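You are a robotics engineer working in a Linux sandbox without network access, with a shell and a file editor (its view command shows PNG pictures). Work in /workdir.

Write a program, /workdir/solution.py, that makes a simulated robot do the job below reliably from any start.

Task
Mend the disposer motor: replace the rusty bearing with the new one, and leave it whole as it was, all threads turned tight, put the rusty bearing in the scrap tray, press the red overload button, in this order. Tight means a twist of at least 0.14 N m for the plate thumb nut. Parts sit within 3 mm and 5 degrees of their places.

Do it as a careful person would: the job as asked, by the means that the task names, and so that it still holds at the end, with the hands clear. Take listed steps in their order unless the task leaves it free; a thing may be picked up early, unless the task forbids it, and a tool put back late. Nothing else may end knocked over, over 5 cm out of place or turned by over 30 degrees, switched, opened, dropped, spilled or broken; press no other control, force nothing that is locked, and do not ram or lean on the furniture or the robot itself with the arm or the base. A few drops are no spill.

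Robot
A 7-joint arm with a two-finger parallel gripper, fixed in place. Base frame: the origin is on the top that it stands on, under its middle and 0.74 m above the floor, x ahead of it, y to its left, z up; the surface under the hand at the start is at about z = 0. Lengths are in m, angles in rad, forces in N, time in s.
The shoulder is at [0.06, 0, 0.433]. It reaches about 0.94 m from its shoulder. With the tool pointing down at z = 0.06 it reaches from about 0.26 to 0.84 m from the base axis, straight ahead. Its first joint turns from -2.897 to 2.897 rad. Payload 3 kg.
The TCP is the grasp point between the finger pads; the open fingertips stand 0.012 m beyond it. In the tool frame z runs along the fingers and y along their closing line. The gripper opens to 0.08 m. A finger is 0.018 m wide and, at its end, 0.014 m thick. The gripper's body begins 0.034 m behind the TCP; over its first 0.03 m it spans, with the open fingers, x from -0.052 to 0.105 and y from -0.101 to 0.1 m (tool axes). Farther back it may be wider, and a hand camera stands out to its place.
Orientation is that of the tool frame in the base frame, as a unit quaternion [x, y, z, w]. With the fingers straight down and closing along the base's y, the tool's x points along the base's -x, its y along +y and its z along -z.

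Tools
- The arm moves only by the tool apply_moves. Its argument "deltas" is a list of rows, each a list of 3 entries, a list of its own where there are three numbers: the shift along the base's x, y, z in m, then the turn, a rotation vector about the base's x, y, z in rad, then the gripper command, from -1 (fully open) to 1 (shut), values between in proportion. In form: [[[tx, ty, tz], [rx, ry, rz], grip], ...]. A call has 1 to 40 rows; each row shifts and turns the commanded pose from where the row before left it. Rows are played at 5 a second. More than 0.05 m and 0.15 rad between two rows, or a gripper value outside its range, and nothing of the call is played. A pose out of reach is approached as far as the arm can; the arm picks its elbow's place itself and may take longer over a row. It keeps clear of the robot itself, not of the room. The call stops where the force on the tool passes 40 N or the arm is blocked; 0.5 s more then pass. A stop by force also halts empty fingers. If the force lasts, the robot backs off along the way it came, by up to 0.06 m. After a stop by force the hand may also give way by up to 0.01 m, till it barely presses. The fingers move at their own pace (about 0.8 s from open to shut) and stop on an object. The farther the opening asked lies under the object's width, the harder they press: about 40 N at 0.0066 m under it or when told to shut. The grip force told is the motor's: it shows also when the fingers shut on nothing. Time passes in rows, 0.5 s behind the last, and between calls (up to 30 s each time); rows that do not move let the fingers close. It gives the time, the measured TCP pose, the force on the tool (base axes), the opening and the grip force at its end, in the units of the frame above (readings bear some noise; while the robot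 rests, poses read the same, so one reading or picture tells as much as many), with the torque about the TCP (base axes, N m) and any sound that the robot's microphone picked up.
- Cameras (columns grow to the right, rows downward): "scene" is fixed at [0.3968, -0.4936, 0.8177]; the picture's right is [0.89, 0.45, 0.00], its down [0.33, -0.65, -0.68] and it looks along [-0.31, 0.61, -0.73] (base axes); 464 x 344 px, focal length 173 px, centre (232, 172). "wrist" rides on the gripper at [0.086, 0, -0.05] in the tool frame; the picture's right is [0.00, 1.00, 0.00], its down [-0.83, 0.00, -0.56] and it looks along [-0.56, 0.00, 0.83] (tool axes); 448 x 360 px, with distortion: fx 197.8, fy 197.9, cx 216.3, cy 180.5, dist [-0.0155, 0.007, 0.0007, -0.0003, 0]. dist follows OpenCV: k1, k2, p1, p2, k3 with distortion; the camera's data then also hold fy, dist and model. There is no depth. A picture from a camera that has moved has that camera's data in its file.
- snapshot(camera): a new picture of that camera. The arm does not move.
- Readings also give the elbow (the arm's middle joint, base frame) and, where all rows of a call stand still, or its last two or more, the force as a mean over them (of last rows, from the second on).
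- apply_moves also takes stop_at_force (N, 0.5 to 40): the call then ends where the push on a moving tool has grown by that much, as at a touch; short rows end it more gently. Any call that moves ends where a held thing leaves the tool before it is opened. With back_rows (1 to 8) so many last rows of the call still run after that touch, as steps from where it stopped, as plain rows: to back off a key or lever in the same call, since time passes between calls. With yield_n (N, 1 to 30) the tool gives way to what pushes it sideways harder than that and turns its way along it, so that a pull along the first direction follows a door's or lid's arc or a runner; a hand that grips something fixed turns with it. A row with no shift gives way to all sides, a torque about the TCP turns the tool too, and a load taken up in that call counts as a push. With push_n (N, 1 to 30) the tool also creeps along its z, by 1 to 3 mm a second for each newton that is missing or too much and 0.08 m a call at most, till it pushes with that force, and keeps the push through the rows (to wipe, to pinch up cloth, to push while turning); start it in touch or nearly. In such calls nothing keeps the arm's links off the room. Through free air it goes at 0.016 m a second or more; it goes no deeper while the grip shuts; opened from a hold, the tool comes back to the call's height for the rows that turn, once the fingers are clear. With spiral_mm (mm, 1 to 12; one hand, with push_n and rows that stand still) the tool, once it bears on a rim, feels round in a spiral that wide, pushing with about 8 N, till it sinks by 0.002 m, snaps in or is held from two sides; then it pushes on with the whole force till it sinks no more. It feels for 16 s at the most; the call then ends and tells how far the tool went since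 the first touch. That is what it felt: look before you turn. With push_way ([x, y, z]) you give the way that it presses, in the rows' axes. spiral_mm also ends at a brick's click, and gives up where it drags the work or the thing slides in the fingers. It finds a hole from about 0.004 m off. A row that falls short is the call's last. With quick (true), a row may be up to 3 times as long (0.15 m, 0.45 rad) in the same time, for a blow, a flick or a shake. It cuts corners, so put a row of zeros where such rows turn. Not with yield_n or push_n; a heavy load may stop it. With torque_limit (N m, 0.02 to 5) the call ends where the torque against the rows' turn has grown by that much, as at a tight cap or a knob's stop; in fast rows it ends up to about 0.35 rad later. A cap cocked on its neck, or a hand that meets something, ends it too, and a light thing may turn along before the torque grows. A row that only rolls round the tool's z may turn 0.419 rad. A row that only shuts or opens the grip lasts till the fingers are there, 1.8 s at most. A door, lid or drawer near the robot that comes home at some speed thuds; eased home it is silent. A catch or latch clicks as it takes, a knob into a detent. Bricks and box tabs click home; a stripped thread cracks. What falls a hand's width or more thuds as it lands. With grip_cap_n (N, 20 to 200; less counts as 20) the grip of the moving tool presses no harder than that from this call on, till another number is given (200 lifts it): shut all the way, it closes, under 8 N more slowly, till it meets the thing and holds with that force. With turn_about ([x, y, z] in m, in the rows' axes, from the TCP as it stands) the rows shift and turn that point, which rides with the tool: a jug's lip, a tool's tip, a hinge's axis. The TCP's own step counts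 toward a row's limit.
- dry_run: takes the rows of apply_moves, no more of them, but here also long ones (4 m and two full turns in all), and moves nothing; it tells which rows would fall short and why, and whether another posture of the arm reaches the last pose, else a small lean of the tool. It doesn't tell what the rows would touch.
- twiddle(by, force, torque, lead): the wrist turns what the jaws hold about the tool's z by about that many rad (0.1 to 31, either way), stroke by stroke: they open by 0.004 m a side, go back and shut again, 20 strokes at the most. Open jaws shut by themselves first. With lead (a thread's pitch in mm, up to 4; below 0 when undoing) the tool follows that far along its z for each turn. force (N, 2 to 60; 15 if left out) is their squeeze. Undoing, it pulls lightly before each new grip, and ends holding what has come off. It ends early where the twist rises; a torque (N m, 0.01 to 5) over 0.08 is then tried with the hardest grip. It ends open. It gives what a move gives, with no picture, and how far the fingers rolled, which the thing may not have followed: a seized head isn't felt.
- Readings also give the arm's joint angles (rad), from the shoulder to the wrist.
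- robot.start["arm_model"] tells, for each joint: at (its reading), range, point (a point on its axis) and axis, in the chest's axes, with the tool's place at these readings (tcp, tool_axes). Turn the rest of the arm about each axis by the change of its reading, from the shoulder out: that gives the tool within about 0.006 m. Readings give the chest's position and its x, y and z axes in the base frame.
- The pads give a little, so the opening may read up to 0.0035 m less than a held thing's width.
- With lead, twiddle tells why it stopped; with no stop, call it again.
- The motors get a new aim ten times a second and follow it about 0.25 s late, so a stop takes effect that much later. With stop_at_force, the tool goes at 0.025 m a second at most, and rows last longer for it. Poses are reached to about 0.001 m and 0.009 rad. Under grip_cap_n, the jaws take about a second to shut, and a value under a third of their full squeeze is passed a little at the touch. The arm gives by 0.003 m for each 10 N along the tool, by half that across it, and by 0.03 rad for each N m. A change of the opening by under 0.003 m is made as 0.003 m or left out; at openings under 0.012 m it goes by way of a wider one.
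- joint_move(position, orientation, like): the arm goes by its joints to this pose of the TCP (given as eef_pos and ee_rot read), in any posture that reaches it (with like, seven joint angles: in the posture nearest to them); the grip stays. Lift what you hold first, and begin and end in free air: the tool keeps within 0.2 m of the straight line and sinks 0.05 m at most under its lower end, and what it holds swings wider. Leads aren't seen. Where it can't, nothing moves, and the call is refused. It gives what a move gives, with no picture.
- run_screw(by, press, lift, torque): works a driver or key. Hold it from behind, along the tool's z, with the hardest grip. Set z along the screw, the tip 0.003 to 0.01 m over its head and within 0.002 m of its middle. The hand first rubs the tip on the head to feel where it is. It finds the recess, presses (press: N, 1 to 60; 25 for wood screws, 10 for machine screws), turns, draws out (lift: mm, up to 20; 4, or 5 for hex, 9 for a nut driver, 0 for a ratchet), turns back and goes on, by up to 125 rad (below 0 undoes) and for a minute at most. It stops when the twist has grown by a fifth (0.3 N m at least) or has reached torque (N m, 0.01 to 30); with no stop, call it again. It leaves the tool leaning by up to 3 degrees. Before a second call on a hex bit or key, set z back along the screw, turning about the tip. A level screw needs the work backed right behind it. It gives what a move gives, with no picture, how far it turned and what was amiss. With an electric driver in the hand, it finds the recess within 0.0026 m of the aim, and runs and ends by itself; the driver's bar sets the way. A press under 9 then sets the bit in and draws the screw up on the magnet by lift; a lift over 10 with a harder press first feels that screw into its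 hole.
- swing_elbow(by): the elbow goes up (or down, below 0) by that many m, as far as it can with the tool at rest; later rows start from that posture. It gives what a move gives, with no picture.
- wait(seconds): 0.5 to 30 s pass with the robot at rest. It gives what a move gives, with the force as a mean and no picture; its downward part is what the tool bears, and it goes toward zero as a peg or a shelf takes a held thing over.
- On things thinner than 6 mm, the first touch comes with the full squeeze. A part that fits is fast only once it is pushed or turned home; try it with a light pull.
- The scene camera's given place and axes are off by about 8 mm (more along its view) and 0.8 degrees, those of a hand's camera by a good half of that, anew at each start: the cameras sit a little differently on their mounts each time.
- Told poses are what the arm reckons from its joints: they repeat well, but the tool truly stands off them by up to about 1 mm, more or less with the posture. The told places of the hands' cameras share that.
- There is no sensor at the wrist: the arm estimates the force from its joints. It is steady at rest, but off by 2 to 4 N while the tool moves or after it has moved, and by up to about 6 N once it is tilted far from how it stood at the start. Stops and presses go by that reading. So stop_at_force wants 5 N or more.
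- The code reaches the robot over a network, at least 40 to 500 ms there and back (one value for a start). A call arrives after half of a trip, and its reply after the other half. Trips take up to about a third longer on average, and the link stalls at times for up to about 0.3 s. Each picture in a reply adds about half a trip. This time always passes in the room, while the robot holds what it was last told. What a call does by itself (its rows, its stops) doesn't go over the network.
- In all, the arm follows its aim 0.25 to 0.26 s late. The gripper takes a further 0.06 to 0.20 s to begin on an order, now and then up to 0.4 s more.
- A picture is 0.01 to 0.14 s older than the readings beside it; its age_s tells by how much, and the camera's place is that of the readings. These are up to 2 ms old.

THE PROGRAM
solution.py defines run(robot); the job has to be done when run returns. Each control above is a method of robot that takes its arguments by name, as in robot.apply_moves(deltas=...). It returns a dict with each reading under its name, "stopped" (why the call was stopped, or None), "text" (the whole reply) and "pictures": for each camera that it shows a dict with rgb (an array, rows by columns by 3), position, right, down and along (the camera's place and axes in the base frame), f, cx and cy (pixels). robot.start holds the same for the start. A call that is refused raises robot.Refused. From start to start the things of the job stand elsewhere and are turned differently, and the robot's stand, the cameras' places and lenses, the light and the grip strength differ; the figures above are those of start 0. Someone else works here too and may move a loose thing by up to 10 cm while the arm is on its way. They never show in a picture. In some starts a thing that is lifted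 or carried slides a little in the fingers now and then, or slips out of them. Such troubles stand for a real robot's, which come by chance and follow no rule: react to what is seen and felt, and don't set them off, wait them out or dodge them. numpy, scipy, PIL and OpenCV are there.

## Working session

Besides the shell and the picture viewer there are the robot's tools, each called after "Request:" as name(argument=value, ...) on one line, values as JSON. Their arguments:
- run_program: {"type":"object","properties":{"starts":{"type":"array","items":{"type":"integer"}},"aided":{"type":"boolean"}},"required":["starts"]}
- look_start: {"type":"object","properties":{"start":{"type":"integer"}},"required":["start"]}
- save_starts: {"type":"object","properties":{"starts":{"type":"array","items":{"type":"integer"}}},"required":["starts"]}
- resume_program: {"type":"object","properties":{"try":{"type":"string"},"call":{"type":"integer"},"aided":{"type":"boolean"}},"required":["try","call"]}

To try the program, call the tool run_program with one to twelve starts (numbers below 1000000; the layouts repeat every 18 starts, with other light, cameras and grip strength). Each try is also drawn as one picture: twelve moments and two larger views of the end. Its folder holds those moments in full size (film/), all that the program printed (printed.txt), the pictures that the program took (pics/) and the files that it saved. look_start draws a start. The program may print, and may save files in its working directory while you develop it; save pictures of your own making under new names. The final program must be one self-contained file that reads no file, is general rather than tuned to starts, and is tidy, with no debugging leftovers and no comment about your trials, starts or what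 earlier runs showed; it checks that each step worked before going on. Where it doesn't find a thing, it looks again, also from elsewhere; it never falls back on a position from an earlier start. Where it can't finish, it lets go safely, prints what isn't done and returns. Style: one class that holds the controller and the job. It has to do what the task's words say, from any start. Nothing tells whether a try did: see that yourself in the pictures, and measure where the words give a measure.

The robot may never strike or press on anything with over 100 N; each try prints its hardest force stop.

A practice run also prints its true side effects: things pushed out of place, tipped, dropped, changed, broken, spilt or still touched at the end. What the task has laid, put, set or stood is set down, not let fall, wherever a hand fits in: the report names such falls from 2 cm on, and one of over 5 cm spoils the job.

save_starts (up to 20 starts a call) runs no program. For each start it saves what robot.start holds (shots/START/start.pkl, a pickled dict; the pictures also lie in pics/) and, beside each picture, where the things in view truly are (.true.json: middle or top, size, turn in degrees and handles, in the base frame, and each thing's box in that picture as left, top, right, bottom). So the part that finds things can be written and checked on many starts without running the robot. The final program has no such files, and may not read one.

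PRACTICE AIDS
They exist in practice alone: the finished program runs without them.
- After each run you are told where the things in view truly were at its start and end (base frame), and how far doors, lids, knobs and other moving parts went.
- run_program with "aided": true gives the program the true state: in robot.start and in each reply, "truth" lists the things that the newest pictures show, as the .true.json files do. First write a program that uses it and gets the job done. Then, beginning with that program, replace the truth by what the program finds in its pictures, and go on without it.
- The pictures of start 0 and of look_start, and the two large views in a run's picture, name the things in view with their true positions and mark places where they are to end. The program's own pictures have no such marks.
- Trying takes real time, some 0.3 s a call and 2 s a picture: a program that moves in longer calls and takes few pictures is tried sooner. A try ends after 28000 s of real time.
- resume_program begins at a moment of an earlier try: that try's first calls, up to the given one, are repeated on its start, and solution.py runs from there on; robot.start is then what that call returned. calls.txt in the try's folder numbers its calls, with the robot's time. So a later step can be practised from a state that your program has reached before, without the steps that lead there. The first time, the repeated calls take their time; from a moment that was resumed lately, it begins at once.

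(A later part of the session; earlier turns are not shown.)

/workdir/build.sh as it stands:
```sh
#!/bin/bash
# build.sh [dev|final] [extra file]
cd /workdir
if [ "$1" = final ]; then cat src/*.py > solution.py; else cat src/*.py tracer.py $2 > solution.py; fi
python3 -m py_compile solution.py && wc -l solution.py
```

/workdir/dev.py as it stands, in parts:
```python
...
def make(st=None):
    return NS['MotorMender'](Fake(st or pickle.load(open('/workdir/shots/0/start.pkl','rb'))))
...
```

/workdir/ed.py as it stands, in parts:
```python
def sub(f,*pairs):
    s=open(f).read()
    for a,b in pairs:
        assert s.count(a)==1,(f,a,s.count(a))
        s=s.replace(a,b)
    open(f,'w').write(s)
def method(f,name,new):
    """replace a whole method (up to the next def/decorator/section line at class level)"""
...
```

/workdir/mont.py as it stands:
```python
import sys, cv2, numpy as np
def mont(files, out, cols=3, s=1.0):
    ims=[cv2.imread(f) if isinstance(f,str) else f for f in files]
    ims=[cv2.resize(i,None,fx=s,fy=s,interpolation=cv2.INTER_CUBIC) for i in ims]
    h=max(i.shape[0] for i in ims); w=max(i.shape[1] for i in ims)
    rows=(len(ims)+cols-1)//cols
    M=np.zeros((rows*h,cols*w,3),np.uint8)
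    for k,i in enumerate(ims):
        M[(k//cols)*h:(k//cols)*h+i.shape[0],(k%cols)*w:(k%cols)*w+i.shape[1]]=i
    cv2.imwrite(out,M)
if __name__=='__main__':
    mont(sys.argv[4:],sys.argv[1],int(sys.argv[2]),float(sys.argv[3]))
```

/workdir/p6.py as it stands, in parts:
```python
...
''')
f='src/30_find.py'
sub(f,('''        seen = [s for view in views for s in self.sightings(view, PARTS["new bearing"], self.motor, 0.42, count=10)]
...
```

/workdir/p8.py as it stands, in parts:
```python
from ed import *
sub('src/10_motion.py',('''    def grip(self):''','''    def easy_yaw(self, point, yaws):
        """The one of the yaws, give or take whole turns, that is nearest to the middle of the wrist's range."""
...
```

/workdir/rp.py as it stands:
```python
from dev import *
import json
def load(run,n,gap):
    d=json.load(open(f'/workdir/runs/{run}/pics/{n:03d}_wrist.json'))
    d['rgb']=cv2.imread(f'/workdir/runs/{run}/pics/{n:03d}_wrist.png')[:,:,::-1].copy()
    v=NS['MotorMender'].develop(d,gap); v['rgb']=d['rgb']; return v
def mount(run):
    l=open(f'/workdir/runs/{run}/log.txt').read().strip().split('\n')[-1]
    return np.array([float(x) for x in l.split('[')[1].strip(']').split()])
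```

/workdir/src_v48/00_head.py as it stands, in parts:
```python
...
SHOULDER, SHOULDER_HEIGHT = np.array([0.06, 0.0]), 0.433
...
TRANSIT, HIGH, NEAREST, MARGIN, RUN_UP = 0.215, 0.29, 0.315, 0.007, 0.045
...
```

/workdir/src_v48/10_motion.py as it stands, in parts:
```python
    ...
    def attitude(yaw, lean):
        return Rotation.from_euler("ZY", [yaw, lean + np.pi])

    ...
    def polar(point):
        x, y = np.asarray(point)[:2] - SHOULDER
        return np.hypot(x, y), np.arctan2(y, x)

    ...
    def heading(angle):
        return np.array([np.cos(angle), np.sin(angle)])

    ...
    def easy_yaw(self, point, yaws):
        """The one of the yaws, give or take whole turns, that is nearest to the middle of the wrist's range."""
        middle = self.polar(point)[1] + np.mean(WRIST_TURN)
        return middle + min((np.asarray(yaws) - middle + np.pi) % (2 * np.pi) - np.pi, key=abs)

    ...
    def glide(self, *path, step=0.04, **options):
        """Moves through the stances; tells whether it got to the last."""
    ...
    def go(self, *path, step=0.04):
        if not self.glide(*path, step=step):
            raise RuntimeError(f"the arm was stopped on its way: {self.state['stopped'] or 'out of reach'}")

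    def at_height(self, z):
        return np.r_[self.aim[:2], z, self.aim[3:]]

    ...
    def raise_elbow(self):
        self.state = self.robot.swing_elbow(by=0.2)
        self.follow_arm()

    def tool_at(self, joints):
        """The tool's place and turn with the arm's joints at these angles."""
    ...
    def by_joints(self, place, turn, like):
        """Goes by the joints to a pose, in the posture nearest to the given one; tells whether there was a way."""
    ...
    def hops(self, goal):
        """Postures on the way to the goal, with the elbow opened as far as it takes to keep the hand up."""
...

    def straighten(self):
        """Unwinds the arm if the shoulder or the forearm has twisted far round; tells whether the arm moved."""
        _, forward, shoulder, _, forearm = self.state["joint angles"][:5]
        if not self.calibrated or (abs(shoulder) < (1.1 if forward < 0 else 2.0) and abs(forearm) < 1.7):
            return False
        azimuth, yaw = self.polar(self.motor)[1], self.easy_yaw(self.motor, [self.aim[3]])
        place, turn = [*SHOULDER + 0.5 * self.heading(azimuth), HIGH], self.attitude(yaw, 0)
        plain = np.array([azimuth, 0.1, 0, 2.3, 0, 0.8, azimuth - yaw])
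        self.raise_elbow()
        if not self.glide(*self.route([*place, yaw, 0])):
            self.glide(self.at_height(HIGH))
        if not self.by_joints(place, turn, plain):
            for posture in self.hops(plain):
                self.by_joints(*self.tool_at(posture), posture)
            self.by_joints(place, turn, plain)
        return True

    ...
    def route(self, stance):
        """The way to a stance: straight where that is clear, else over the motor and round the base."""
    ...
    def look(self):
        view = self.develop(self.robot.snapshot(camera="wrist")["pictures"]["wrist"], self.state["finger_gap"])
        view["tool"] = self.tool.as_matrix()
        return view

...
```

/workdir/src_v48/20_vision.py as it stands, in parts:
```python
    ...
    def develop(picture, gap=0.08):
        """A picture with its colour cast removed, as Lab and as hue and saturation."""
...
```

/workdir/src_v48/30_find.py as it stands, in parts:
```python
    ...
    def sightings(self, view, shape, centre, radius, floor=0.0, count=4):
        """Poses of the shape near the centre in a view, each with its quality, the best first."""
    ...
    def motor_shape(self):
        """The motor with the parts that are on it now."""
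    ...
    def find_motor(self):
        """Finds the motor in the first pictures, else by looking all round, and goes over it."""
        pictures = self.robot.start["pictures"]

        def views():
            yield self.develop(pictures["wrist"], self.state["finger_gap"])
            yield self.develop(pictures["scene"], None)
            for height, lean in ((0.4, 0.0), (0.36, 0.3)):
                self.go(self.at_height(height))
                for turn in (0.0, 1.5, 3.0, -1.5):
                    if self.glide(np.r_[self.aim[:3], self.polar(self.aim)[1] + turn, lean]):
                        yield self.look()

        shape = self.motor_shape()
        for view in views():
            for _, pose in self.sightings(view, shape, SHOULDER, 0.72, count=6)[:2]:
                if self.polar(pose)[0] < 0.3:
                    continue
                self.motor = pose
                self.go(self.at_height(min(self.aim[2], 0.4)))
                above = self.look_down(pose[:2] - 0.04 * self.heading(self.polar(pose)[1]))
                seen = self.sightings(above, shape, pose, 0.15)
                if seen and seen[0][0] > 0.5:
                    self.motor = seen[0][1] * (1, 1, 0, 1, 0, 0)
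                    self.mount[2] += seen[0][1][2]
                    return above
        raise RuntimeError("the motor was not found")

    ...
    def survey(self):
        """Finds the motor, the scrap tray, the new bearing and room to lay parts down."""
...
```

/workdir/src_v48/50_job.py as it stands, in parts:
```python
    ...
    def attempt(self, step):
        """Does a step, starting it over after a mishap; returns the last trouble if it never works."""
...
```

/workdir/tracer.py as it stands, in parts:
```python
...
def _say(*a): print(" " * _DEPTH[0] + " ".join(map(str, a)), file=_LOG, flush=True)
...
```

View /workdir/runs/048_start114/film.png

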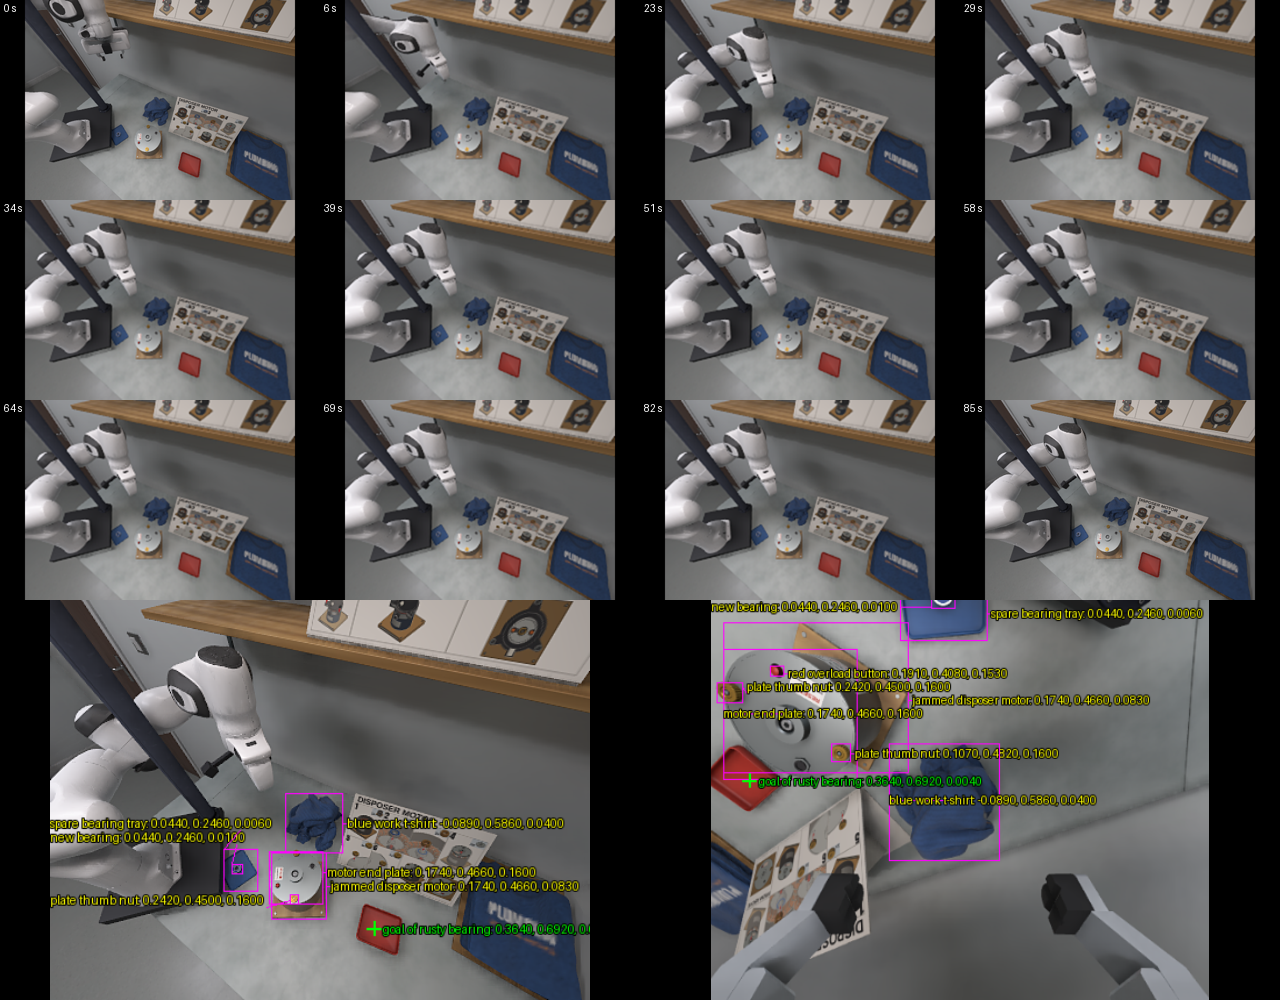

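```bash
cd /workdir && cat > e15.py <<'EOF'


def experiment(M):
    _say("start", M.tcp, M.state["joint angles"], M.aim)
    print(M.attempt(M.survey), M.state["clock"])
EOF
./build.sh dev e15.py
```

```text
1861 solution.py
```

Request:
run_program(starts=[114], aided=true)

```text
start 114: the program ran to its end; ended at 68 s after 54 calls; force stops 0; side effects: none; picture: runs/049_start114/film.png
truly, at the start (base frame, m): jammed disposer motor middle [0.174, 0.466, 0.083], turned -14.0 degrees; new bearing middle [0.044, 0.246, 0.01], turned 24.0 degrees; motor end plate middle [0.174, 0.466, 0.16], turned -14.0 degrees; plate thumb nut middle [0.107, 0.482, 0.16], turned -14.0 degrees; plate thumb nut middle [0.242, 0.45, 0.16], turned -14.0 degrees; jam scrap top [0.364, 0.692, 0.004], turned 55.0 degrees
truly, at the end (base frame, m): jammed disposer motor middle [0.174, 0.466, 0.083], turned -14.0 degrees; new bearing middle [0.044, 0.246, 0.01], turned 24.0 degrees; motor end plate middle [0.174, 0.466, 0.16], turned -14.0 degrees; plate thumb nut middle [0.107, 0.482, 0.16], turned -14.0 degrees; plate thumb nut middle [0.242, 0.45, 0.16], turned -14.0 degrees; jam scrap top [0.364, 0.692, 0.004], turned 55.0 degrees; red overload button middle [0.191, 0.408, 0.153], slid to -0.0 (shut 0.0, open 0.004); blue work t-shirt middle [-0.089, 0.586, 0.04], its own corners (two of the hem, then the upper outer ends) [[-0.013, 0.496, 0.002], [-0.11, 0.58, 0.002], [0.056, 0.588, 0.002], [-0.087, 0.484, 0.001]], the middle of its top edge [-0.166, 0.697, 0.005], 13% lying open; spare bearing tray middle [0.044, 0.246, 0.006], turned 24.0 degrees
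truly, parts that move: red overload button slides from 0 (shut) to 4 (open) mm: -0 at the start, -0 to -0 on the way, -0 at the end
the arm was stopped on its way: out of reach 67.9
```

```bash
cd /workdir && cut -c1-330 runs/049_start114/log.txt | head -64
```

```text
start [-0.1495  0.3823  0.52  ] [0.794, -0.822, 0.951, 2.201, 0.641, 1.513, 1.513] [-0.1495  0.3823  0.52    0.      0.    ]
> survey
 sightings view-1 ()
 sightings view-1 ()
 #1 apply t=3 n=5  p=[-0.1500 0.3821 0.4002] f=[-0.9,1.6,0.7] tz=0.15 gap=0.08 j=[0.8,-0.8,1.1,2.4,0.8,1.2,1.5]
 #2 apply t=6 n=16  p=[-0.1498 0.3824 0.3997] f=[-0.6,0.8,0.1] tz=0.06 gap=0.08 j=[0.8,-0.8,1.2,2.4,0.8,1.3,-0.6]
 #3 snap ('disposer motor', [0.174, 0.466, 0.083], -14.0) ('new bearing', [0.044, 0.246, 0.01], 24.0) ('otor end plate', [0.174, 0.466, 0.16], -14.0) ('late thumb nut', [0.107, 0.482, 0.16], -14.0) ('late thumb nut', [0.242, 0.45, 0.16], -14.0) ('jam scrap', None, 55.0)
 sightings view3 ()
 #4 apply t=10 n=12  p=[-0.1497 0.3824 0.3999] f=[-0.2,1.0,0.9] tz=0.11 gap=0.08 j=[0.8,-0.8,1.2,2.4,0.8,1.2,-2.1]
 #5 snap ('disposer motor', [0.174, 0.466, 0.083], -14.0) ('new bearing', [0.044, 0.246, 0.01], 24.0) ('otor end plate', [0.174, 0.466, 0.16], -14.0) ('late thumb nut', [0.242, 0.45, 0.16], -14.0) ('jam scrap', None, 55.0)
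 sightings view5 ()
 #6 apply t=14 n=12  p=[-0.1496 0.3828 0.3997] f=[0.2,0.5,0.9] tz=0.11 gap=0.08 j=[0.8,-0.8,1.2,2.4,0.8,1.2,-3.6]
 #7 snap ('disposer motor', [0.174, 0.466, 0.083], -14.0) ('new bearing', [0.044, 0.246, 0.01], 24.0) ('otor end plate', [0.174, 0.466, 0.16], -14.0) ('late thumb nut', [0.107, 0.482, 0.16], -14.0) ('late thumb nut', [0.242, 0.45, 0.16], -14.0) ('jam scrap', None, 55.0) ('verload button', [0.191, 0.408, 0.153], None)
 sightings view7 ((0.7533,[0.1731 0.4696 0.0037 -0.2350 0.0000 0.0000]))
 #8 apply t=16 n=2  p=[-0.1497 0.3828 0.3997] f=[0.2,0.5,0.9] tz=0.10 gap=0.08 j=[0.8,-0.8,1.2,2.4,0.8,1.2,-3.6]
 #9 apply t=19 n=29  p=[-0.0324 0.4153 0.3888] f=[-0.8,0.6,-0.6] tz=-0.06 gap=0.08 j=[0.4,-1.4,1.2,2.5,1.1,1.4,-2.7] out of reach, approached as far as the arm can: row 11 (row 11: the arm would meet the robot's body; short by 0.011 m and 0.122 rad)
 #10 snap ('disposer motor', [0.174, 0.466, 0.083], -14.0) ('new bearing', [0.044, 0.246, 0.01], 24.0) ('otor end plate', [0.174, 0.466, 0.16], -14.0) ('late thumb nut', [0.107, 0.482, 0.16], -14.0) ('late thumb nut', [0.242, 0.45, 0.16], -14.0) ('jam scrap', None, 55.0) ('verload button', [0.191, 0.408, 0.153], None) ('e bearin
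 sightings view10 ()
 #11 apply t=23 n=26  p=[-0.0329 0.4153 0.3887] f=[-0.5,1.4,0.3] tz=0.08 gap=0.08 j=[0.0,-1.7,1.1,2.3,1.3,2.1,-0.9] out of reach, approached as far as the arm can: row 16 (row 16: the arm would meet the robot's body; short by 0.0 m and 0.14 rad)
 #12 apply t=24 n=2  p=[-0.0329 0.4153 0.3887] f=[-0.4,1.4,0.3] tz=0.06 gap=0.08 j=[0.0,-1.7,1.1,2.3,1.3,2.1,-0.9] out of reach, approached as far as the arm can: row 1 (row 1: the arm would meet the robot's body; short by 0.029 m and 0.0 rad)
 !! survey RuntimeError('the arm was stopped on its way: out of reach')
> survey
 sightings view-1 ()
 sightings view-1 ()
 #13 apply t=26 n=2  p=[-0.0331 0.4155 0.3998] f=[0.4,1.3,-1.1] tz=-0.02 gap=0.08 j=[0.0,-1.7,1.1,2.3,1.3,2.1,-0.9]
 #14 apply t=27 n=3  p=[-0.0331 0.4155 0.3997] f=[0.6,1.2,-0.7] tz=-0.01 gap=0.08 j=[0.0,-1.7,1.1,2.3,1.3,2.1,-0.9] out of reach, approached as far as the arm can: row 1 (row 1: the arm would meet the robot's body; short by 0.0 m and 0.07 rad)
 #15 apply t=28 n=13  p=[-0.0331 0.4153 0.4005] f=[0.2,0.6,-0.8] tz=-0.03 gap=0.08 j=[0.0,-1.7,1.1,2.3,1.3,2.1,-1.0] out of reach, approached as far as the arm can: row 2 (row 2: the arm would meet the robot's body; short by 0.0 m and 0.122 rad)
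 #16 apply t=29 n=23  p=[-0.0330 0.4153 0.4002] f=[-0.8,0.1,0.3] tz=0.06 gap=0.08 j=[0.0,-1.7,1.1,2.3,1.3,2.1,-1.1] out of reach, approached as far as the arm can: row 1 (row 1: the arm would meet the robot's body; short by 0.0 m and 0.07 rad)
 #17 apply t=29 n=13  p=[-0.0330 0.4153 0.4003] f=[-0.5,-0.1,0.3] tz=0.03 gap=0.08 j=[0.0,-1.7,1.1,2.3,1.3,2.1,-1.1] out of reach, approached as far as the arm can: row 1 (row 1: the arm would meet the robot's body; short by 0.0 m and 0.122 rad)
 #18 apply t=30 n=3  p=[-0.0330 0.4153 0.4003] f=[-0.4,0.0,0.2] tz=0.04 gap=0.08 j=[0.0,-1.7,1.1,2.3,1.3,2.1,-1.1] out of reach, approached as far as the arm can: row 1 (row 1: the arm would meet the robot's body; short by 0.02 m and 0.0 rad)
 !! survey RuntimeError('the arm was stopped on its way: out of reach')
> survey
 sightings view-1 ()
 sightings view-1 ()
 #19 apply t=32 n=2  p=[-0.0330 0.4153 0.4003] f=[-0.5,0.0,0.2] tz=0.04 gap=0.08 j=[0.0,-1.7,1.1,2.3,1.3,2.1,-1.1]
 #20 apply t=33 n=2  p=[-0.0330 0.4153 0.4003] f=[-0.5,0.0,0.2] tz=0.03 gap=0.08 j=[0.0,-1.7,1.1,2.3,1.3,2.1,-1.1] out of reach, approached as far as the arm can: row 1 (row 1: the arm would meet the robot's body; short by 0.0 m and 0.105 rad)
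 #21 apply t=34 n=12  p=[-0.0330 0.4153 0.4003] f=[-0.5,0.1,0.2] tz=0.05 gap=0.08 j=[0.0,-1.7,1.1,2.3,1.3,2.1,-1.1] out of reach, approached as far as the arm can: row 1 (row 1: the arm would meet the robot's body; short by 0.0 m and 0.122 rad)
 #22 apply t=35 n=22  p=[-0.0330 0.4153 0.4003] f=[-0.5,0.0,0.3] tz=0.04 gap=0.08 j=[0.0,-1.7,1.1,2.3,1.3,2.1,-1.1] out of reach, approached as far as the arm can: row 1 (row 1: the arm would meet the robot's body; short by 0.0 m and 0.14 rad)
 #23 apply t=36 n=13  p=[-0.0330 0.4153 0.4003] f=[-0.5,0.1,0.2] tz=0.04 gap=0.08 j=[0.0,-1.7,1.1,2.3,1.3,2.1,-1.1] out of reach, approached as far as the arm can: row 1 (row 1: the arm would meet the robot's body; short by 0.0 m and 0.14 rad)
 #24 apply t=36 n=3  p=[-0.0330 0.4153 0.4003] f=[-0.5,0.0,0.3] tz=0.04 gap=0.08 j=[0.0,-1.7,1.1,2.3,1.3,2.1,-1.1] out of reach, approached as far as the arm can: row 1 (row 1: the arm would meet the robot's body; short by 0.02 m and 0.0 rad)
 !! survey RuntimeError('the arm was stopped on its way: out of reach')
> survey
 sightings view-1 ()
 sightings view-1 ()
 #25 apply t=39 n=2  p=[-0.0330 0.4153 0.4003] f=[-0.5,0.0,0.3] tz=0.03 gap=0.08 j=[0.0,-1.7,1.1,2.3,1.3,2.1,-1.1]
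 #26 apply t=40 n=2  p=[-0.0330 0.4153 0.4003] f=[-0.5,0.1,0.3] tz=0.05 gap=0.08 j=[0.0,-1.7,1.1,2.3,1.3,2.1,-1.1] out of reach, approached as far as the arm can: row 1 (row 1: the arm would meet the robot's body; short by 0.0 m and 0.105 rad)
 #27 apply t=40 n=12  p=[-0.0330 0.4153 0.4003] f=[-0.5,0.0,0.3] tz=0.05 gap=0.08 j=[0.0,-1.7,1.1,2.3,1.3,2.1,-1.1] out of reach, approached as far as the arm can: row 1 (row 1: the arm would meet the robot's body; short by 0.0 m and 0.122 rad)
 #28 apply t=41 n=22  p=[-0.0330 0.4153 0.4003] f=[-0.5,0.0,0.3] tz=0.03 gap=0.08 j=[0.0,-1.7,1.1,2.3,1.3,2.1,-1.1] out of reach, approached as far as the arm can: row 1 (row 1: the arm would meet the robot's body; short by 0.0 m and 0.14 rad)
 #29 apply t=42 n=13  p=[-0.0330 0.4153 0.4003] f=[-0.6,0.0,0.3] tz=0.03 gap=0.08 j=[0.0,-1.7,1.1,2.3,1.3,2.1,-1.1] out of reach, approached as far as the arm can: row 1 (row 1: the arm would meet the robot's body; short by 0.0 m and 0.14 rad)
 #30 apply t=43 n=3  p=[-0.0330 0.4153 0.4003] f=[-0.4,0.2,0.3] tz=0.05 gap=0.08 j=[0.0,-1.7,1.1,2.3,1.3,2.1,-1.1] out of reach, approached as far as the arm can: row 1 (row 1: the arm would meet the robot's body; short by 0.02 m and 0.0 rad)
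 !! survey RuntimeError('the arm was stopped on its way: out of reach')
> survey
 sightings view-1 ()
 sightings view-1 ()
 #31 apply t=45 n=2  p=[-0.0330 0.4153 0.4003] f=[-0.6,0.0,0.3] tz=0.04 gap=0.08 j=[0.0,-1.7,1.1,2.3,1.3,2.1,-1.1]
 #32 apply t=46 n=2  p=[-0.0330 0.4153 0.4003] f=[-0.5,0.1,0.4] tz=0.03 gap=0.08 j=[0.0,-1.7,1.1,2.3,1.3,2.1,-1.1] out of reach, approached as far as the arm can: row 1 (row 1: the arm would meet the robot's body; short by 0.0 m and 0.105 rad)
 #33 apply t=46 n=12  p=[-0.0330 0.4153 0.4003] f=[-0.4,0.1,0.3] tz=0.03 gap=0.08 j=[0.0,-1.7,1.1,2.3,1.3,2.1,-1.1] out of reach, approached as far as the arm can: row 1 (row 1: the arm would meet the robot's body; short by 0.0 m and 0.122 rad)
 #34 apply t=47 n=22  p=[-0.0330 0.4153 0.4003] f=[-0.5,0.2,0.3] tz=0.04 gap=0.08 j=[0.0,-1.7,1.1,2.3,1.3,2.1,-1.1] out of reach, approached as far as the arm can: row 1 (row 1: the arm would meet the robot's body; short by 0.0 m and 0.14 rad)
 #35 apply t=48 n=13  p=[-0.0330 0.4153 0.4003] f=[-0.5,0.0,0.3] tz=0.05 gap=0.08 j=[0.0,-1.7,1.1,2.3,1.3,2.1,-1.1] out of reach, approached as far as the arm can: row 1 (row 1: the arm would meet the robot's body; short by 0.0 m and 0.14 rad)
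 #36 apply t=49 n=3  p=[-0.0330 0.4153 0.4003] f=[-0.5,0.1,0.3] tz=0.05 gap=0.08 j=[0.0,-1.7,1.1,2.3,1.3,2.1,-1.1] out of reach, approached as far as the arm can: row 1 (row 1: the arm would meet the robot's body; short by 0.02 m and 0.0 rad)
 !! survey RuntimeError('the arm was stopped on its way: out of reach')
> survey
 sightings view-1 ()
 sightings view-1 ()
```

```bash
cd /workdir && ls shots | wc -l; python3 - <<'EOF'
import pickle,glob,numpy as np
rows=[]
for f in glob.glob('shots/*/start.pkl'):
    s=pickle.load(open(f,'rb')); k=int(f.split('/')[1])
    rows.append((k%18,k,np.round(s['eef_pos'],2),np.round(s['joint angles'],2),np.round(s['ee_rot'],2)))
for r in sorted(rows,key=lambda r:r[:2]): print(*r)
EOF
```

```text
18
0 0 [0.39 0.3  0.49] [ 0.7  -0.35  0.04  2.28  0.02  1.2   0.74] [0. 1. 0. 0.]
1 1 [ 0.4  -0.24  0.45] [-0.37 -0.43 -0.24  2.46 -0.11  1.11 -0.54] [0. 1. 0. 0.]
2 2 [0.2  0.39 0.49] [ 1.19 -0.44  0.04  2.38  0.02  1.2   1.22] [0. 1. 0. 0.]
3 3 [ 0.53 -0.04  0.51] [-0.06 -0.28 -0.02  2.18 -0.    1.24 -0.07] [0. 1. 0. 0.]
4 4 [-0.07  0.42  0.45] [ 1.36 -0.39  0.48  2.39  0.2   1.12  1.72] [ 0.  1. -0.  0.]
5 5 [0.17 0.39 0.42] [ 1.27 -0.43  0.02  2.53  0.01  1.03  1.28] [0. 1. 0. 0.]
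6 6 [-0.11  0.47  0.51] [ 1.3  -0.22  0.57  2.06  0.12  1.27  1.82] [0. 1. 0. 0.]
7 7 [0.47 0.01 0.47] [ 0.01 -0.44  0.01  2.42  0.    1.17  0.02] [0. 1. 0. 0.]
8 8 [ 0.4  -0.13  0.47] [-0.29 -0.59 -0.07  2.53 -0.04  1.2  -0.33] [0. 1. 0. 0.]
9 9 [ 0.3  -0.39  0.43] [-1.01 -0.25 -0.01  2.35 -0.    1.04 -1.02] [0. 1. 0. 0.]
10 10 [0.4  0.16 0.41] [ 0.42 -0.5   0.02  2.62  0.01  1.02  0.43] [0. 1. 0. 0.]
11 11 [0.48 0.21 0.42] [ 0.4  -0.22  0.06  2.34  0.02  1.02  0.45] [0. 1. 0. 0.]
12 12 [ 0.35 -0.15  0.47] [ 0.   -0.82 -0.41  2.63 -0.3   1.3  -0.2 ] [0. 1. 0. 0.]
13 13 [0.38 0.28 0.43] [ 0.69 -0.37  0.02  2.46  0.01  1.05  0.71] [0. 1. 0. 0.]
14 14 [0.53 0.07 0.52] [ 0.1  -0.28  0.04  2.16  0.01  1.27  0.14] [0. 1. 0. 0.]
15 15 [0.27 0.32 0.45] [ 0.99 -0.53  0.02  2.54  0.01  1.13  1.  ] [0. 1. 0. 0.]
16 16 [0.32 0.26 0.42] [ 0.76 -0.55  0.03  2.63  0.02  1.07  0.78] [0. 1. 0. 0.]
17 17 [0.42 0.12 0.47] [ 0.44 -0.56 -0.1   2.52 -0.06  1.18  0.38] [0. 1. 0. 0.]
```

Request:
save_starts(starts=[1014,1032,1050,1068,1086,1104,1122,1140,1158,1176,1012,1030,1048,1066,1084,1102,1120,1138,1156,1174])

```text
shots/1014: start.pkl, pics/000_scene.true.json, pics/000_wrist.true.json
shots/1032: start.pkl, pics/000_scene.true.json, pics/000_wrist.true.json
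shots/1050: start.pkl, pics/000_scene.true.json, pics/000_wrist.true.json
shots/1068: start.pkl, pics/000_scene.true.json, pics/000_wrist.true.json
shots/1086: start.pkl, pics/000_scene.true.json, pics/000_wrist.true.json
shots/1104: start.pkl, pics/000_scene.true.json, pics/000_wrist.true.json
shots/1122: start.pkl, pics/000_scene.true.json, pics/000_wrist.true.json
shots/1140: start.pkl, pics/000_scene.true.json, pics/000_wrist.true.json
shots/1158: start.pkl, pics/000_scene.true.json, pics/000_wrist.true.json
shots/1176: start.pkl, pics/000_scene.true.json, pics/000_wrist.true.json
shots/1012: start.pkl, pics/000_scene.true.json, pics/000_wrist.true.json
shots/1030: start.pkl, pics/000_scene.true.json, pics/000_wrist.true.json
shots/1048: start.pkl, pics/000_scene.true.json, pics/000_wrist.true.json
shots/1066: start.pkl, pics/000_scene.true.json, pics/000_wrist.true.json
shots/1084: start.pkl, pics/000_scene.true.json, pics/000_wrist.true.json
shots/1102: start.pkl, pics/000_scene.true.json, pics/000_wrist.true.json
shots/1120: start.pkl, pics/000_scene.true.json, pics/000_wrist.true.json
shots/1138: start.pkl, pics/000_scene.true.json, pics/000_wrist.true.json
shots/1156: start.pkl, pics/000_scene.true.json, pics/000_wrist.true.json
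shots/1174: start.pkl, pics/000_scene.true.json, pics/000_wrist.true.json
```

Request:
save_starts(starts=[2000,2001,2003,2005,2006,2007,2008,2009,2010,2011,2012,2013,2014,2015,2016,2017,2018,2019,2021,2023])

```text
shots/2000: start.pkl, pics/000_scene.true.json, pics/000_wrist.true.json
shots/2001: start.pkl, pics/000_scene.true.json, pics/000_wrist.true.json
shots/2003: start.pkl, pics/000_scene.true.json, pics/000_wrist.true.json
shots/2005: start.pkl, pics/000_scene.true.json, pics/000_wrist.true.json
shots/2006: start.pkl, pics/000_scene.true.json, pics/000_wrist.true.json
shots/2007: start.pkl, pics/000_scene.true.json, pics/000_wrist.true.json
shots/2008: start.pkl, pics/000_scene.true.json, pics/000_wrist.true.json
shots/2009: start.pkl, pics/000_scene.true.json, pics/000_wrist.true.json
shots/2010: start.pkl, pics/000_scene.true.json, pics/000_wrist.true.json
shots/2011: start.pkl, pics/000_scene.true.json, pics/000_wrist.true.json
shots/2012: start.pkl, pics/000_scene.true.json, pics/000_wrist.true.json
shots/2013: start.pkl, pics/000_scene.true.json, pics/000_wrist.true.json
shots/2014: start.pkl, pics/000_scene.true.json, pics/000_wrist.true.json
shots/2015: start.pkl, pics/000_scene.true.json, pics/000_wrist.true.json
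shots/2016: start.pkl, pics/000_scene.true.json, pics/000_wrist.true.json
shots/2017: start.pkl, pics/000_scene.true.json, pics/000_wrist.true.json
shots/2018: start.pkl, pics/000_scene.true.json, pics/000_wrist.true.json
shots/2019: start.pkl, pics/000_scene.true.json, pics/000_wrist.true.json
shots/2021: start.pkl, pics/000_scene.true.json, pics/000_wrist.true.json
shots/2023: start.pkl, pics/000_scene.true.json, pics/000_wrist.true.json
```

```bash
cd /workdir; cat dev.py | head -40; cat > t60.py <<'EOF'
from rp import *
import pickle,glob,numpy as np,json
from multiprocessing import Pool
def one(f):
    s=pickle.load(open(f,'rb')); k=int(f.split('/')[1])
    M=make(); M.state=s; shape=M.motor_shape()
    T=json.load(open('truth18.json'))[str(k%18)]['jammed disposer motor']
    out=[]
    for cam,gap in (('wrist',s['finger_gap']),('scene',None)):
        v=M.develop(s['pictures'][cam],gap)
        seen=M.sightings(v,shape,np.array([0.06,0]),0.72,count=6)[:2]
        out.append([(round(q,2),round(float(np.linalg.norm(p[:2]-T[:2])),3)) for q,p in seen])
    return k%18,k,np.round(s['eef_pos'],2),np.round(M.polar(s['eef_pos']),2),np.round(s['joint angles'],2),out
if __name__=='__main__':
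    with Pool(2) as p: rows=p.map(one,glob.glob('shots/*/start.pkl'))
    for r in sorted(rows,key=lambda r:r[:2]): print(*r)
EOF
python3 t60.py
```

```text
import numpy as np, cv2, pickle, glob, time
from scipy.spatial.transform import Rotation
from mont import mont
np.set_printoptions(suppress=True,linewidth=200)
def source(): return ''.join(open(f).read() for f in sorted(glob.glob('/workdir/src/*.py')))
NS={}
exec(compile(source(),'sol','exec'),NS)
globals().update({k:v for k,v in NS.items() if k.isupper()})
class Fake:
    def __init__(s,st): s.start=st
def make(st=None):
    return NS['MotorMender'](Fake(st or pickle.load(open('/workdir/shots/0/start.pkl','rb'))))
def draw(M,view,rgb,shape,pose,S=3,held=False,box=None,mount=None):
    im=cv2.resize(rgb[:,:,::-1],None,fx=S,fy=S,interpolation=cv2.INTER_CUBIC)
    _,px,_=M.edges(view,shape,pose,mount,held=held)
    for p in px: cv2.circle(im,tuple(np.round((p+.5)*S-.5).astype(int)),1,(0,255,0),-1)
    if box is not None:
        c=px.mean(0) if len(px) else np.array([216,180]); a=np.clip((c-box/2).astype(int),0,[448-box,360-box])*S; im=im[a[1]:a[1]+box*S,a[0]:a[0]+box*S]
    return im
0 0 [0.39 0.3  0.49] [0.45 0.74] [ 0.7  -0.35  0.04  2.28  0.02  1.2   0.74] [[(0.8, 0.004)], []]
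0 2016 [0.43 0.22 0.45] [0.43 0.52] [ 0.5  -0.36  0.03  2.41  0.01  1.1   0.52] [[(0.77, 0.006)], []]
1 1 [ 0.4  -0.24  0.45] [ 0.41 -0.63] [-0.37 -0.43 -0.24  2.46 -0.11  1.11 -0.54] [[(0.7, 0.003)], []]
1 2017 [0.46 0.05 0.51] [0.4  0.12] [ 0.1  -0.5   0.02  2.37  0.01  1.27  0.11] [[(0.79, 0.005)], [(np.float32(0.7), 0.009)]]
2 2 [0.2  0.39 0.49] [0.42 1.24] [ 1.19 -0.44  0.04  2.38  0.02  1.2   1.22] [[(0.83, 0.008)], []]
2 2000 [-0.09  0.46  0.47] [0.48 1.88] [ 1.15 -0.3   0.67  2.22  0.2   1.16  1.72] [[(np.float32(0.72), 0.013)], []]
2 2018 [0.45 0.2  0.46] [0.44 0.48] [ 0.46 -0.34  0.03  2.37  0.01  1.12  0.48] [[], []]
3 3 [ 0.53 -0.04  0.51] [ 0.47 -0.08] [-0.06 -0.28 -0.02  2.18 -0.    1.24 -0.07] [[(0.89, 0.007)], []]
3 2001 [ 0.38 -0.13  0.49] [ 0.35 -0.38] [-0.03 -0.7  -0.29  2.54 -0.19  1.29 -0.2 ] [[(0.74, 0.007)], []]
3 2019 [0.5  0.08 0.43] [0.45 0.19] [ 0.15 -0.29  0.04  2.4   0.01  1.03  0.18] [[(0.7, 0.005)], []]
4 4 [-0.07  0.42  0.45] [0.44 1.88] [ 1.36 -0.39  0.48  2.39  0.2   1.12  1.72] [[(0.83, 0.009)], []]
4 1012 [0.16 0.44 0.49] [0.45 1.34] [ 1.28 -0.32  0.06  2.25  0.02  1.21  1.32] [[(0.8, 0.001)], []]
4 1030 [0.48 0.22 0.43] [0.48 0.49] [ 0.43 -0.21  0.06  2.3   0.01  1.05  0.48] [[], []]
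4 1048 [0.11 0.36 0.48] [0.36 1.43] [ 1.36 -0.62  0.06  2.54  0.04  1.22  1.39] [[(0.85, 0.003)], []]
4 1066 [0.28 0.29 0.51] [0.37 0.93] [ 0.24 -0.73  0.53  2.42  0.35  1.39  0.59] [[(0.9, 0.003)], []]
4 1084 [0.26 0.34 0.46] [0.39 1.03] [ 1.01 -0.5   0.02  2.49  0.01  1.14  1.02] [[(0.88, 0.003)], []]
4 1102 [-0.11  0.47  0.49] [0.5  1.91] [ 1.05 -0.26  0.79  2.1   0.19  1.23  1.76] [[(0.82, 0.009)], []]
4 1120 [0.3  0.25 0.42] [0.35 0.82] [ 0.8  -0.62  0.02  2.69  0.02  1.08  0.81] [[(0.83, 0.007)], [(np.float32(0.8), 0.004)]]
4 1138 [-0.08  0.48  0.45] [0.5  1.86] [ 0.96 -0.25  0.84  2.19  0.2   1.12  1.7 ] [[(0.82, 0.006)], []]
4 1156 [0.04 0.49 0.5 ] [0.49 1.61] [ 0.98 -0.26  0.58  2.14  0.15  1.23  1.49] [[(0.88, 0.006)], [(np.float32(0.63), 0.018)]]
4 1174 [0.38 0.3  0.51] [0.44 0.76] [ 0.72 -0.38  0.04  2.25  0.01  1.26  0.74] [[], [(0.79, 0.011)]]
5 5 [0.17 0.39 0.42] [0.4  1.29] [ 1.27 -0.43  0.02  2.53  0.01  1.03  1.28] [[(0.9, 0.005)], [(0.8, 0.013)]]
5 2003 [0.42 0.35 0.44] [0.5  0.77] [ 0.72 -0.15  0.05  2.2   0.01  1.09  0.76] [[], [(np.float32(0.68), 0.006)]]
5 2021 [-0.02  0.46  0.48] [0.46 1.74] [ 1.04 -0.36  0.63  2.25  0.22  1.19  1.56] [[(0.74, 0.009)], []]
6 6 [-0.11  0.47  0.51] [0.5  1.92] [ 1.3  -0.22  0.57  2.06  0.12  1.27  1.82] [[(0.8, 0.005)], []]
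6 1014 [-0.13  0.39  0.46] [0.43 2.01] [ 2.19 -0.37 -0.16  2.39 -0.06  1.12  2.07] [[(0.84, 0.007)], []]
6 1032 [0.05 0.37 0.45] [0.37 1.61] [ 1.24 -0.6   0.33  2.56  0.2   1.17  1.44] [[(0.83, 0.005)], []]
6 1050 [0.19 0.34 0.51] [0.37 1.2 ] [ 1.16 -0.6   0.03  2.44  0.02  1.31  1.18] [[(0.84, 0.001)], []]
6 1068 [0.32 0.45 0.42] [0.52 1.04] [ 0.99 -0.07  0.05  2.17  0.    1.04  1.04] [[], []]
6 1086 [0.06 0.37 0.48] [0.37 1.56] [ 1.24 -0.6   0.28  2.5   0.17  1.23  1.41] [[(0.87, 0.002)], []]
6 1104 [-0.11  0.47  0.49] [0.5  1.91] [ 1.05 -0.26  0.79  2.11  0.19  1.22  1.75] [[(0.84, 0.013)], []]
6 1122 [0.39 0.4  0.46] [0.52 0.89] [ 0.81 -0.11  0.07  2.12  0.01  1.12  0.88] [[], []]
6 1140 [0.45 0.22 0.47] [0.45 0.52] [ 0.49 -0.34  0.03  2.34  0.01  1.14  0.52] [[], [(0.88, 0.014)]]
6 1158 [-0.14  0.39  0.52] [0.43 2.05] [ 0.79 -0.81  0.94  2.21  0.63  1.5   1.5 ] [[], []]
6 1176 [0.03 0.52 0.5 ] [0.52 1.62] [ 1.06 -0.16  0.54  2.05  0.08  1.22  1.56] [[(0.87, 0.003)], []]
7 7 [0.47 0.01 0.47] [0.41 0.02] [ 0.01 -0.44  0.01  2.42  0.    1.17  0.02] [[(0.86, 0.002)], []]
7 2005 [ 0.36 -0.12  0.45] [ 0.32 -0.39] [ 0.11 -0.81 -0.44  2.68 -0.33  1.24 -0.09] [[(0.73, 0.006)], [(0.79, 0.01)]]
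7 2023 [0.41 0.11 0.46] [0.37 0.29] [ 0.5  -0.59 -0.18  2.57 -0.11  1.16  0.39] [[(0.77, 0.005)], [(0.82, 0.01)]]
8 8 [ 0.4  -0.13  0.47] [ 0.37 -0.37] [-0.29 -0.59 -0.07  2.53 -0.04  1.2  -0.33] [[(0.83, 0.005)], []]
8 2006 [0.42 0.21 0.45] [0.42 0.52] [ 0.48 -0.4   0.03  2.44  0.02  1.11  0.51] [[(0.87, 0.007)], [(0.72, 0.007)]]
9 9 [ 0.3  -0.39  0.43] [ 0.46 -1.02] [-1.01 -0.25 -0.01  2.35 -0.    1.04 -1.02] [[(0.82, 0.003)], []]
9 2007 [ 0.46 -0.02  0.48] [ 0.4  -0.04] [-0.   -0.48 -0.03  2.42 -0.02  1.2  -0.02] [[(0.84, 0.006)], []]
10 10 [0.4  0.16 0.41] [0.38 0.43] [ 0.42 -0.5   0.02  2.62  0.01  1.02  0.43] [[(0.78, 0.006)], []]
10 2008 [0.41 0.26 0.42] [0.44 0.64] [ 0.77 -0.32 -0.12  2.45 -0.04  1.01  0.68] [[(0.88, 0.005)], []]
11 11 [0.48 0.21 0.42] [0.47 0.46] [ 0.4  -0.22  0.06  2.34  0.02  1.02  0.45] [[], [(np.float32(0.7), 0.003)]]
11 2009 [-0.1   0.47  0.49] [0.5 1.9] [ 1.   -0.27  0.83  2.12  0.21  1.22  1.74] [[], []]
12 12 [ 0.35 -0.15  0.47] [ 0.32 -0.49] [ 0.   -0.82 -0.41  2.63 -0.3   1.3  -0.2 ] [[(0.78, 0.003)], [(0.82, 0.015)]]
12 2010 [ 0.42 -0.21  0.47] [ 0.41 -0.52] [-0.48 -0.44 -0.04  2.43 -0.02  1.16 -0.5 ] [[(0.79, 0.006)], []]
13 13 [0.38 0.28 0.43] [0.43 0.72] [ 0.69 -0.37  0.02  2.46  0.01  1.05  0.71] [[(0.89, 0.003)], []]
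13 2011 [0.39 0.29 0.45] [0.44 0.72] [ 0.86 -0.35 -0.13  2.38 -0.05  1.11  0.76] [[(0.87, 0.005)], []]
14 14 [0.53 0.07 0.52] [0.47 0.14] [ 0.1  -0.28  0.04  2.16  0.01  1.27  0.14] [[(0.86, 0.004)], []]
14 2012 [0.4  0.27 0.43] [0.44 0.66] [ 0.78 -0.34 -0.11  2.42 -0.04  1.05  0.7 ] [[(0.78, 0.006)], [(0.81, 0.009)]]
15 15 [0.27 0.32 0.45] [0.38 1.  ] [ 0.99 -0.53  0.02  2.54  0.01  1.13  1.  ] [[(0.79, 0.008)], []]
15 2013 [0.45 0.02 0.49] [0.39 0.04] [ 0.02 -0.53  0.02  2.45  0.01  1.22  0.04] [[(0.85, 0.014)], []]
16 16 [0.32 0.26 0.42] [0.37 0.8 ] [ 0.76 -0.55  0.03  2.63  0.02  1.07  0.78] [[], []]
16 2014 [0.15 0.43 0.49] [0.44 1.37] [ 1.3  -0.37  0.05  2.3   0.02  1.21  1.35] [[(0.82, 0.0)], []]
17 17 [0.42 0.12 0.47] [0.38 0.33] [ 0.44 -0.56 -0.1   2.52 -0.06  1.18  0.38] [[(0.85, 0.003)], []]
17 2015 [0.48 0.07 0.44] [0.43 0.17] [ 0.14 -0.37  0.03  2.45  0.01  1.06  0.16] [[(0.85, 0.001)], []]
```

```bash
cd /workdir && python3 - <<'EOF'
from ed import *
method('src/10_motion.py','straighten','''
    def unwind(self, place, yaw):
        """Goes by the joints to a place, with the tool upright and the elbow over the arm's line."""
        azimuth, turn = self.polar(place)[1], self.attitude(yaw, 0)
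        plain = np.array([azimuth, 0.1, 0, 2.3, 0, 0.8, azimuth - yaw])
        if not self.by_joints(place, turn, plain):
            for posture in self.hops(plain):
                self.by_joints(*self.tool_at(posture), posture)
            self.by_joints(place, turn, plain)

    def straighten(self):
        """Unwinds the arm if the shoulder or the forearm has twisted far round; tells whether the arm moved."""
        _, forward, shoulder, _, forearm = self.state["joint angles"][:5]
        if not self.calibrated or (abs(shoulder) < (1.1 if forward < 0 else 2.0) and abs(forearm) < 1.7):
            return False
        place = [*SHOULDER + 0.5 * self.heading(self.polar(self.motor)[1]), HIGH]
        yaw = self.easy_yaw(self.motor, [self.aim[3]])
        self.raise_elbow()
        if not self.glide(*self.route([*place, yaw, 0])):
            self.glide(self.at_height(HIGH))
        self.unwind(place, yaw)
        return True

    def square_up(self):
        """Puts the hand upright at a height for looking round, with neither the wrist nor the shoulder twisted."""
        radius, angle = self.polar(self.aim)
        place = [*SHOULDER + max(radius, 0.42) * self.heading(angle), 0.4]
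        if abs(self.state["joint angles"][2]) > 0.3 or not self.glide([*place, angle, 0]):
            self.unwind(place, angle)
''')
sub('src/30_find.py',
('''            for height, lean in ((0.4, 0.0), (0.36, 0.3)):
                self.go(self.at_height(height))
                for turn in (0.0, 1.5, 3.0, -1.5):
                    if self.glide(np.r_[self.aim[:3], self.polar(self.aim)[1] + turn, lean]):
                        yield self.look()
''','''            for height, lean in ((0.4, 0.0), (0.36, 0.3)):
                self.square_up()
                for turn in (0.0, -1.5, 1.5, 3.0):
                    if self.glide(np.r_[self.aim[:2], height, self.polar(self.aim)[1] + turn, lean]):
                        yield self.look()
'''),
('''                self.go(self.at_height(min(self.aim[2], 0.4)))
''','''                self.square_up()
'''))
EOF
cat > e15.py <<'EOF'


def experiment(M):
    _say("start", M.tcp, M.state["joint angles"], M.aim)
    n = [0]
    def step():
        n[0] += 1
        M.survey()
    print(M.attempt(step), n[0], M.state["clock"], np.round(M.state["joint angles"], 1), np.round(M.lying[0]["pose"][:2], 3), list(M.trays))
EOF
./build.sh dev e15.py
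```

```text
1877 solution.py
```

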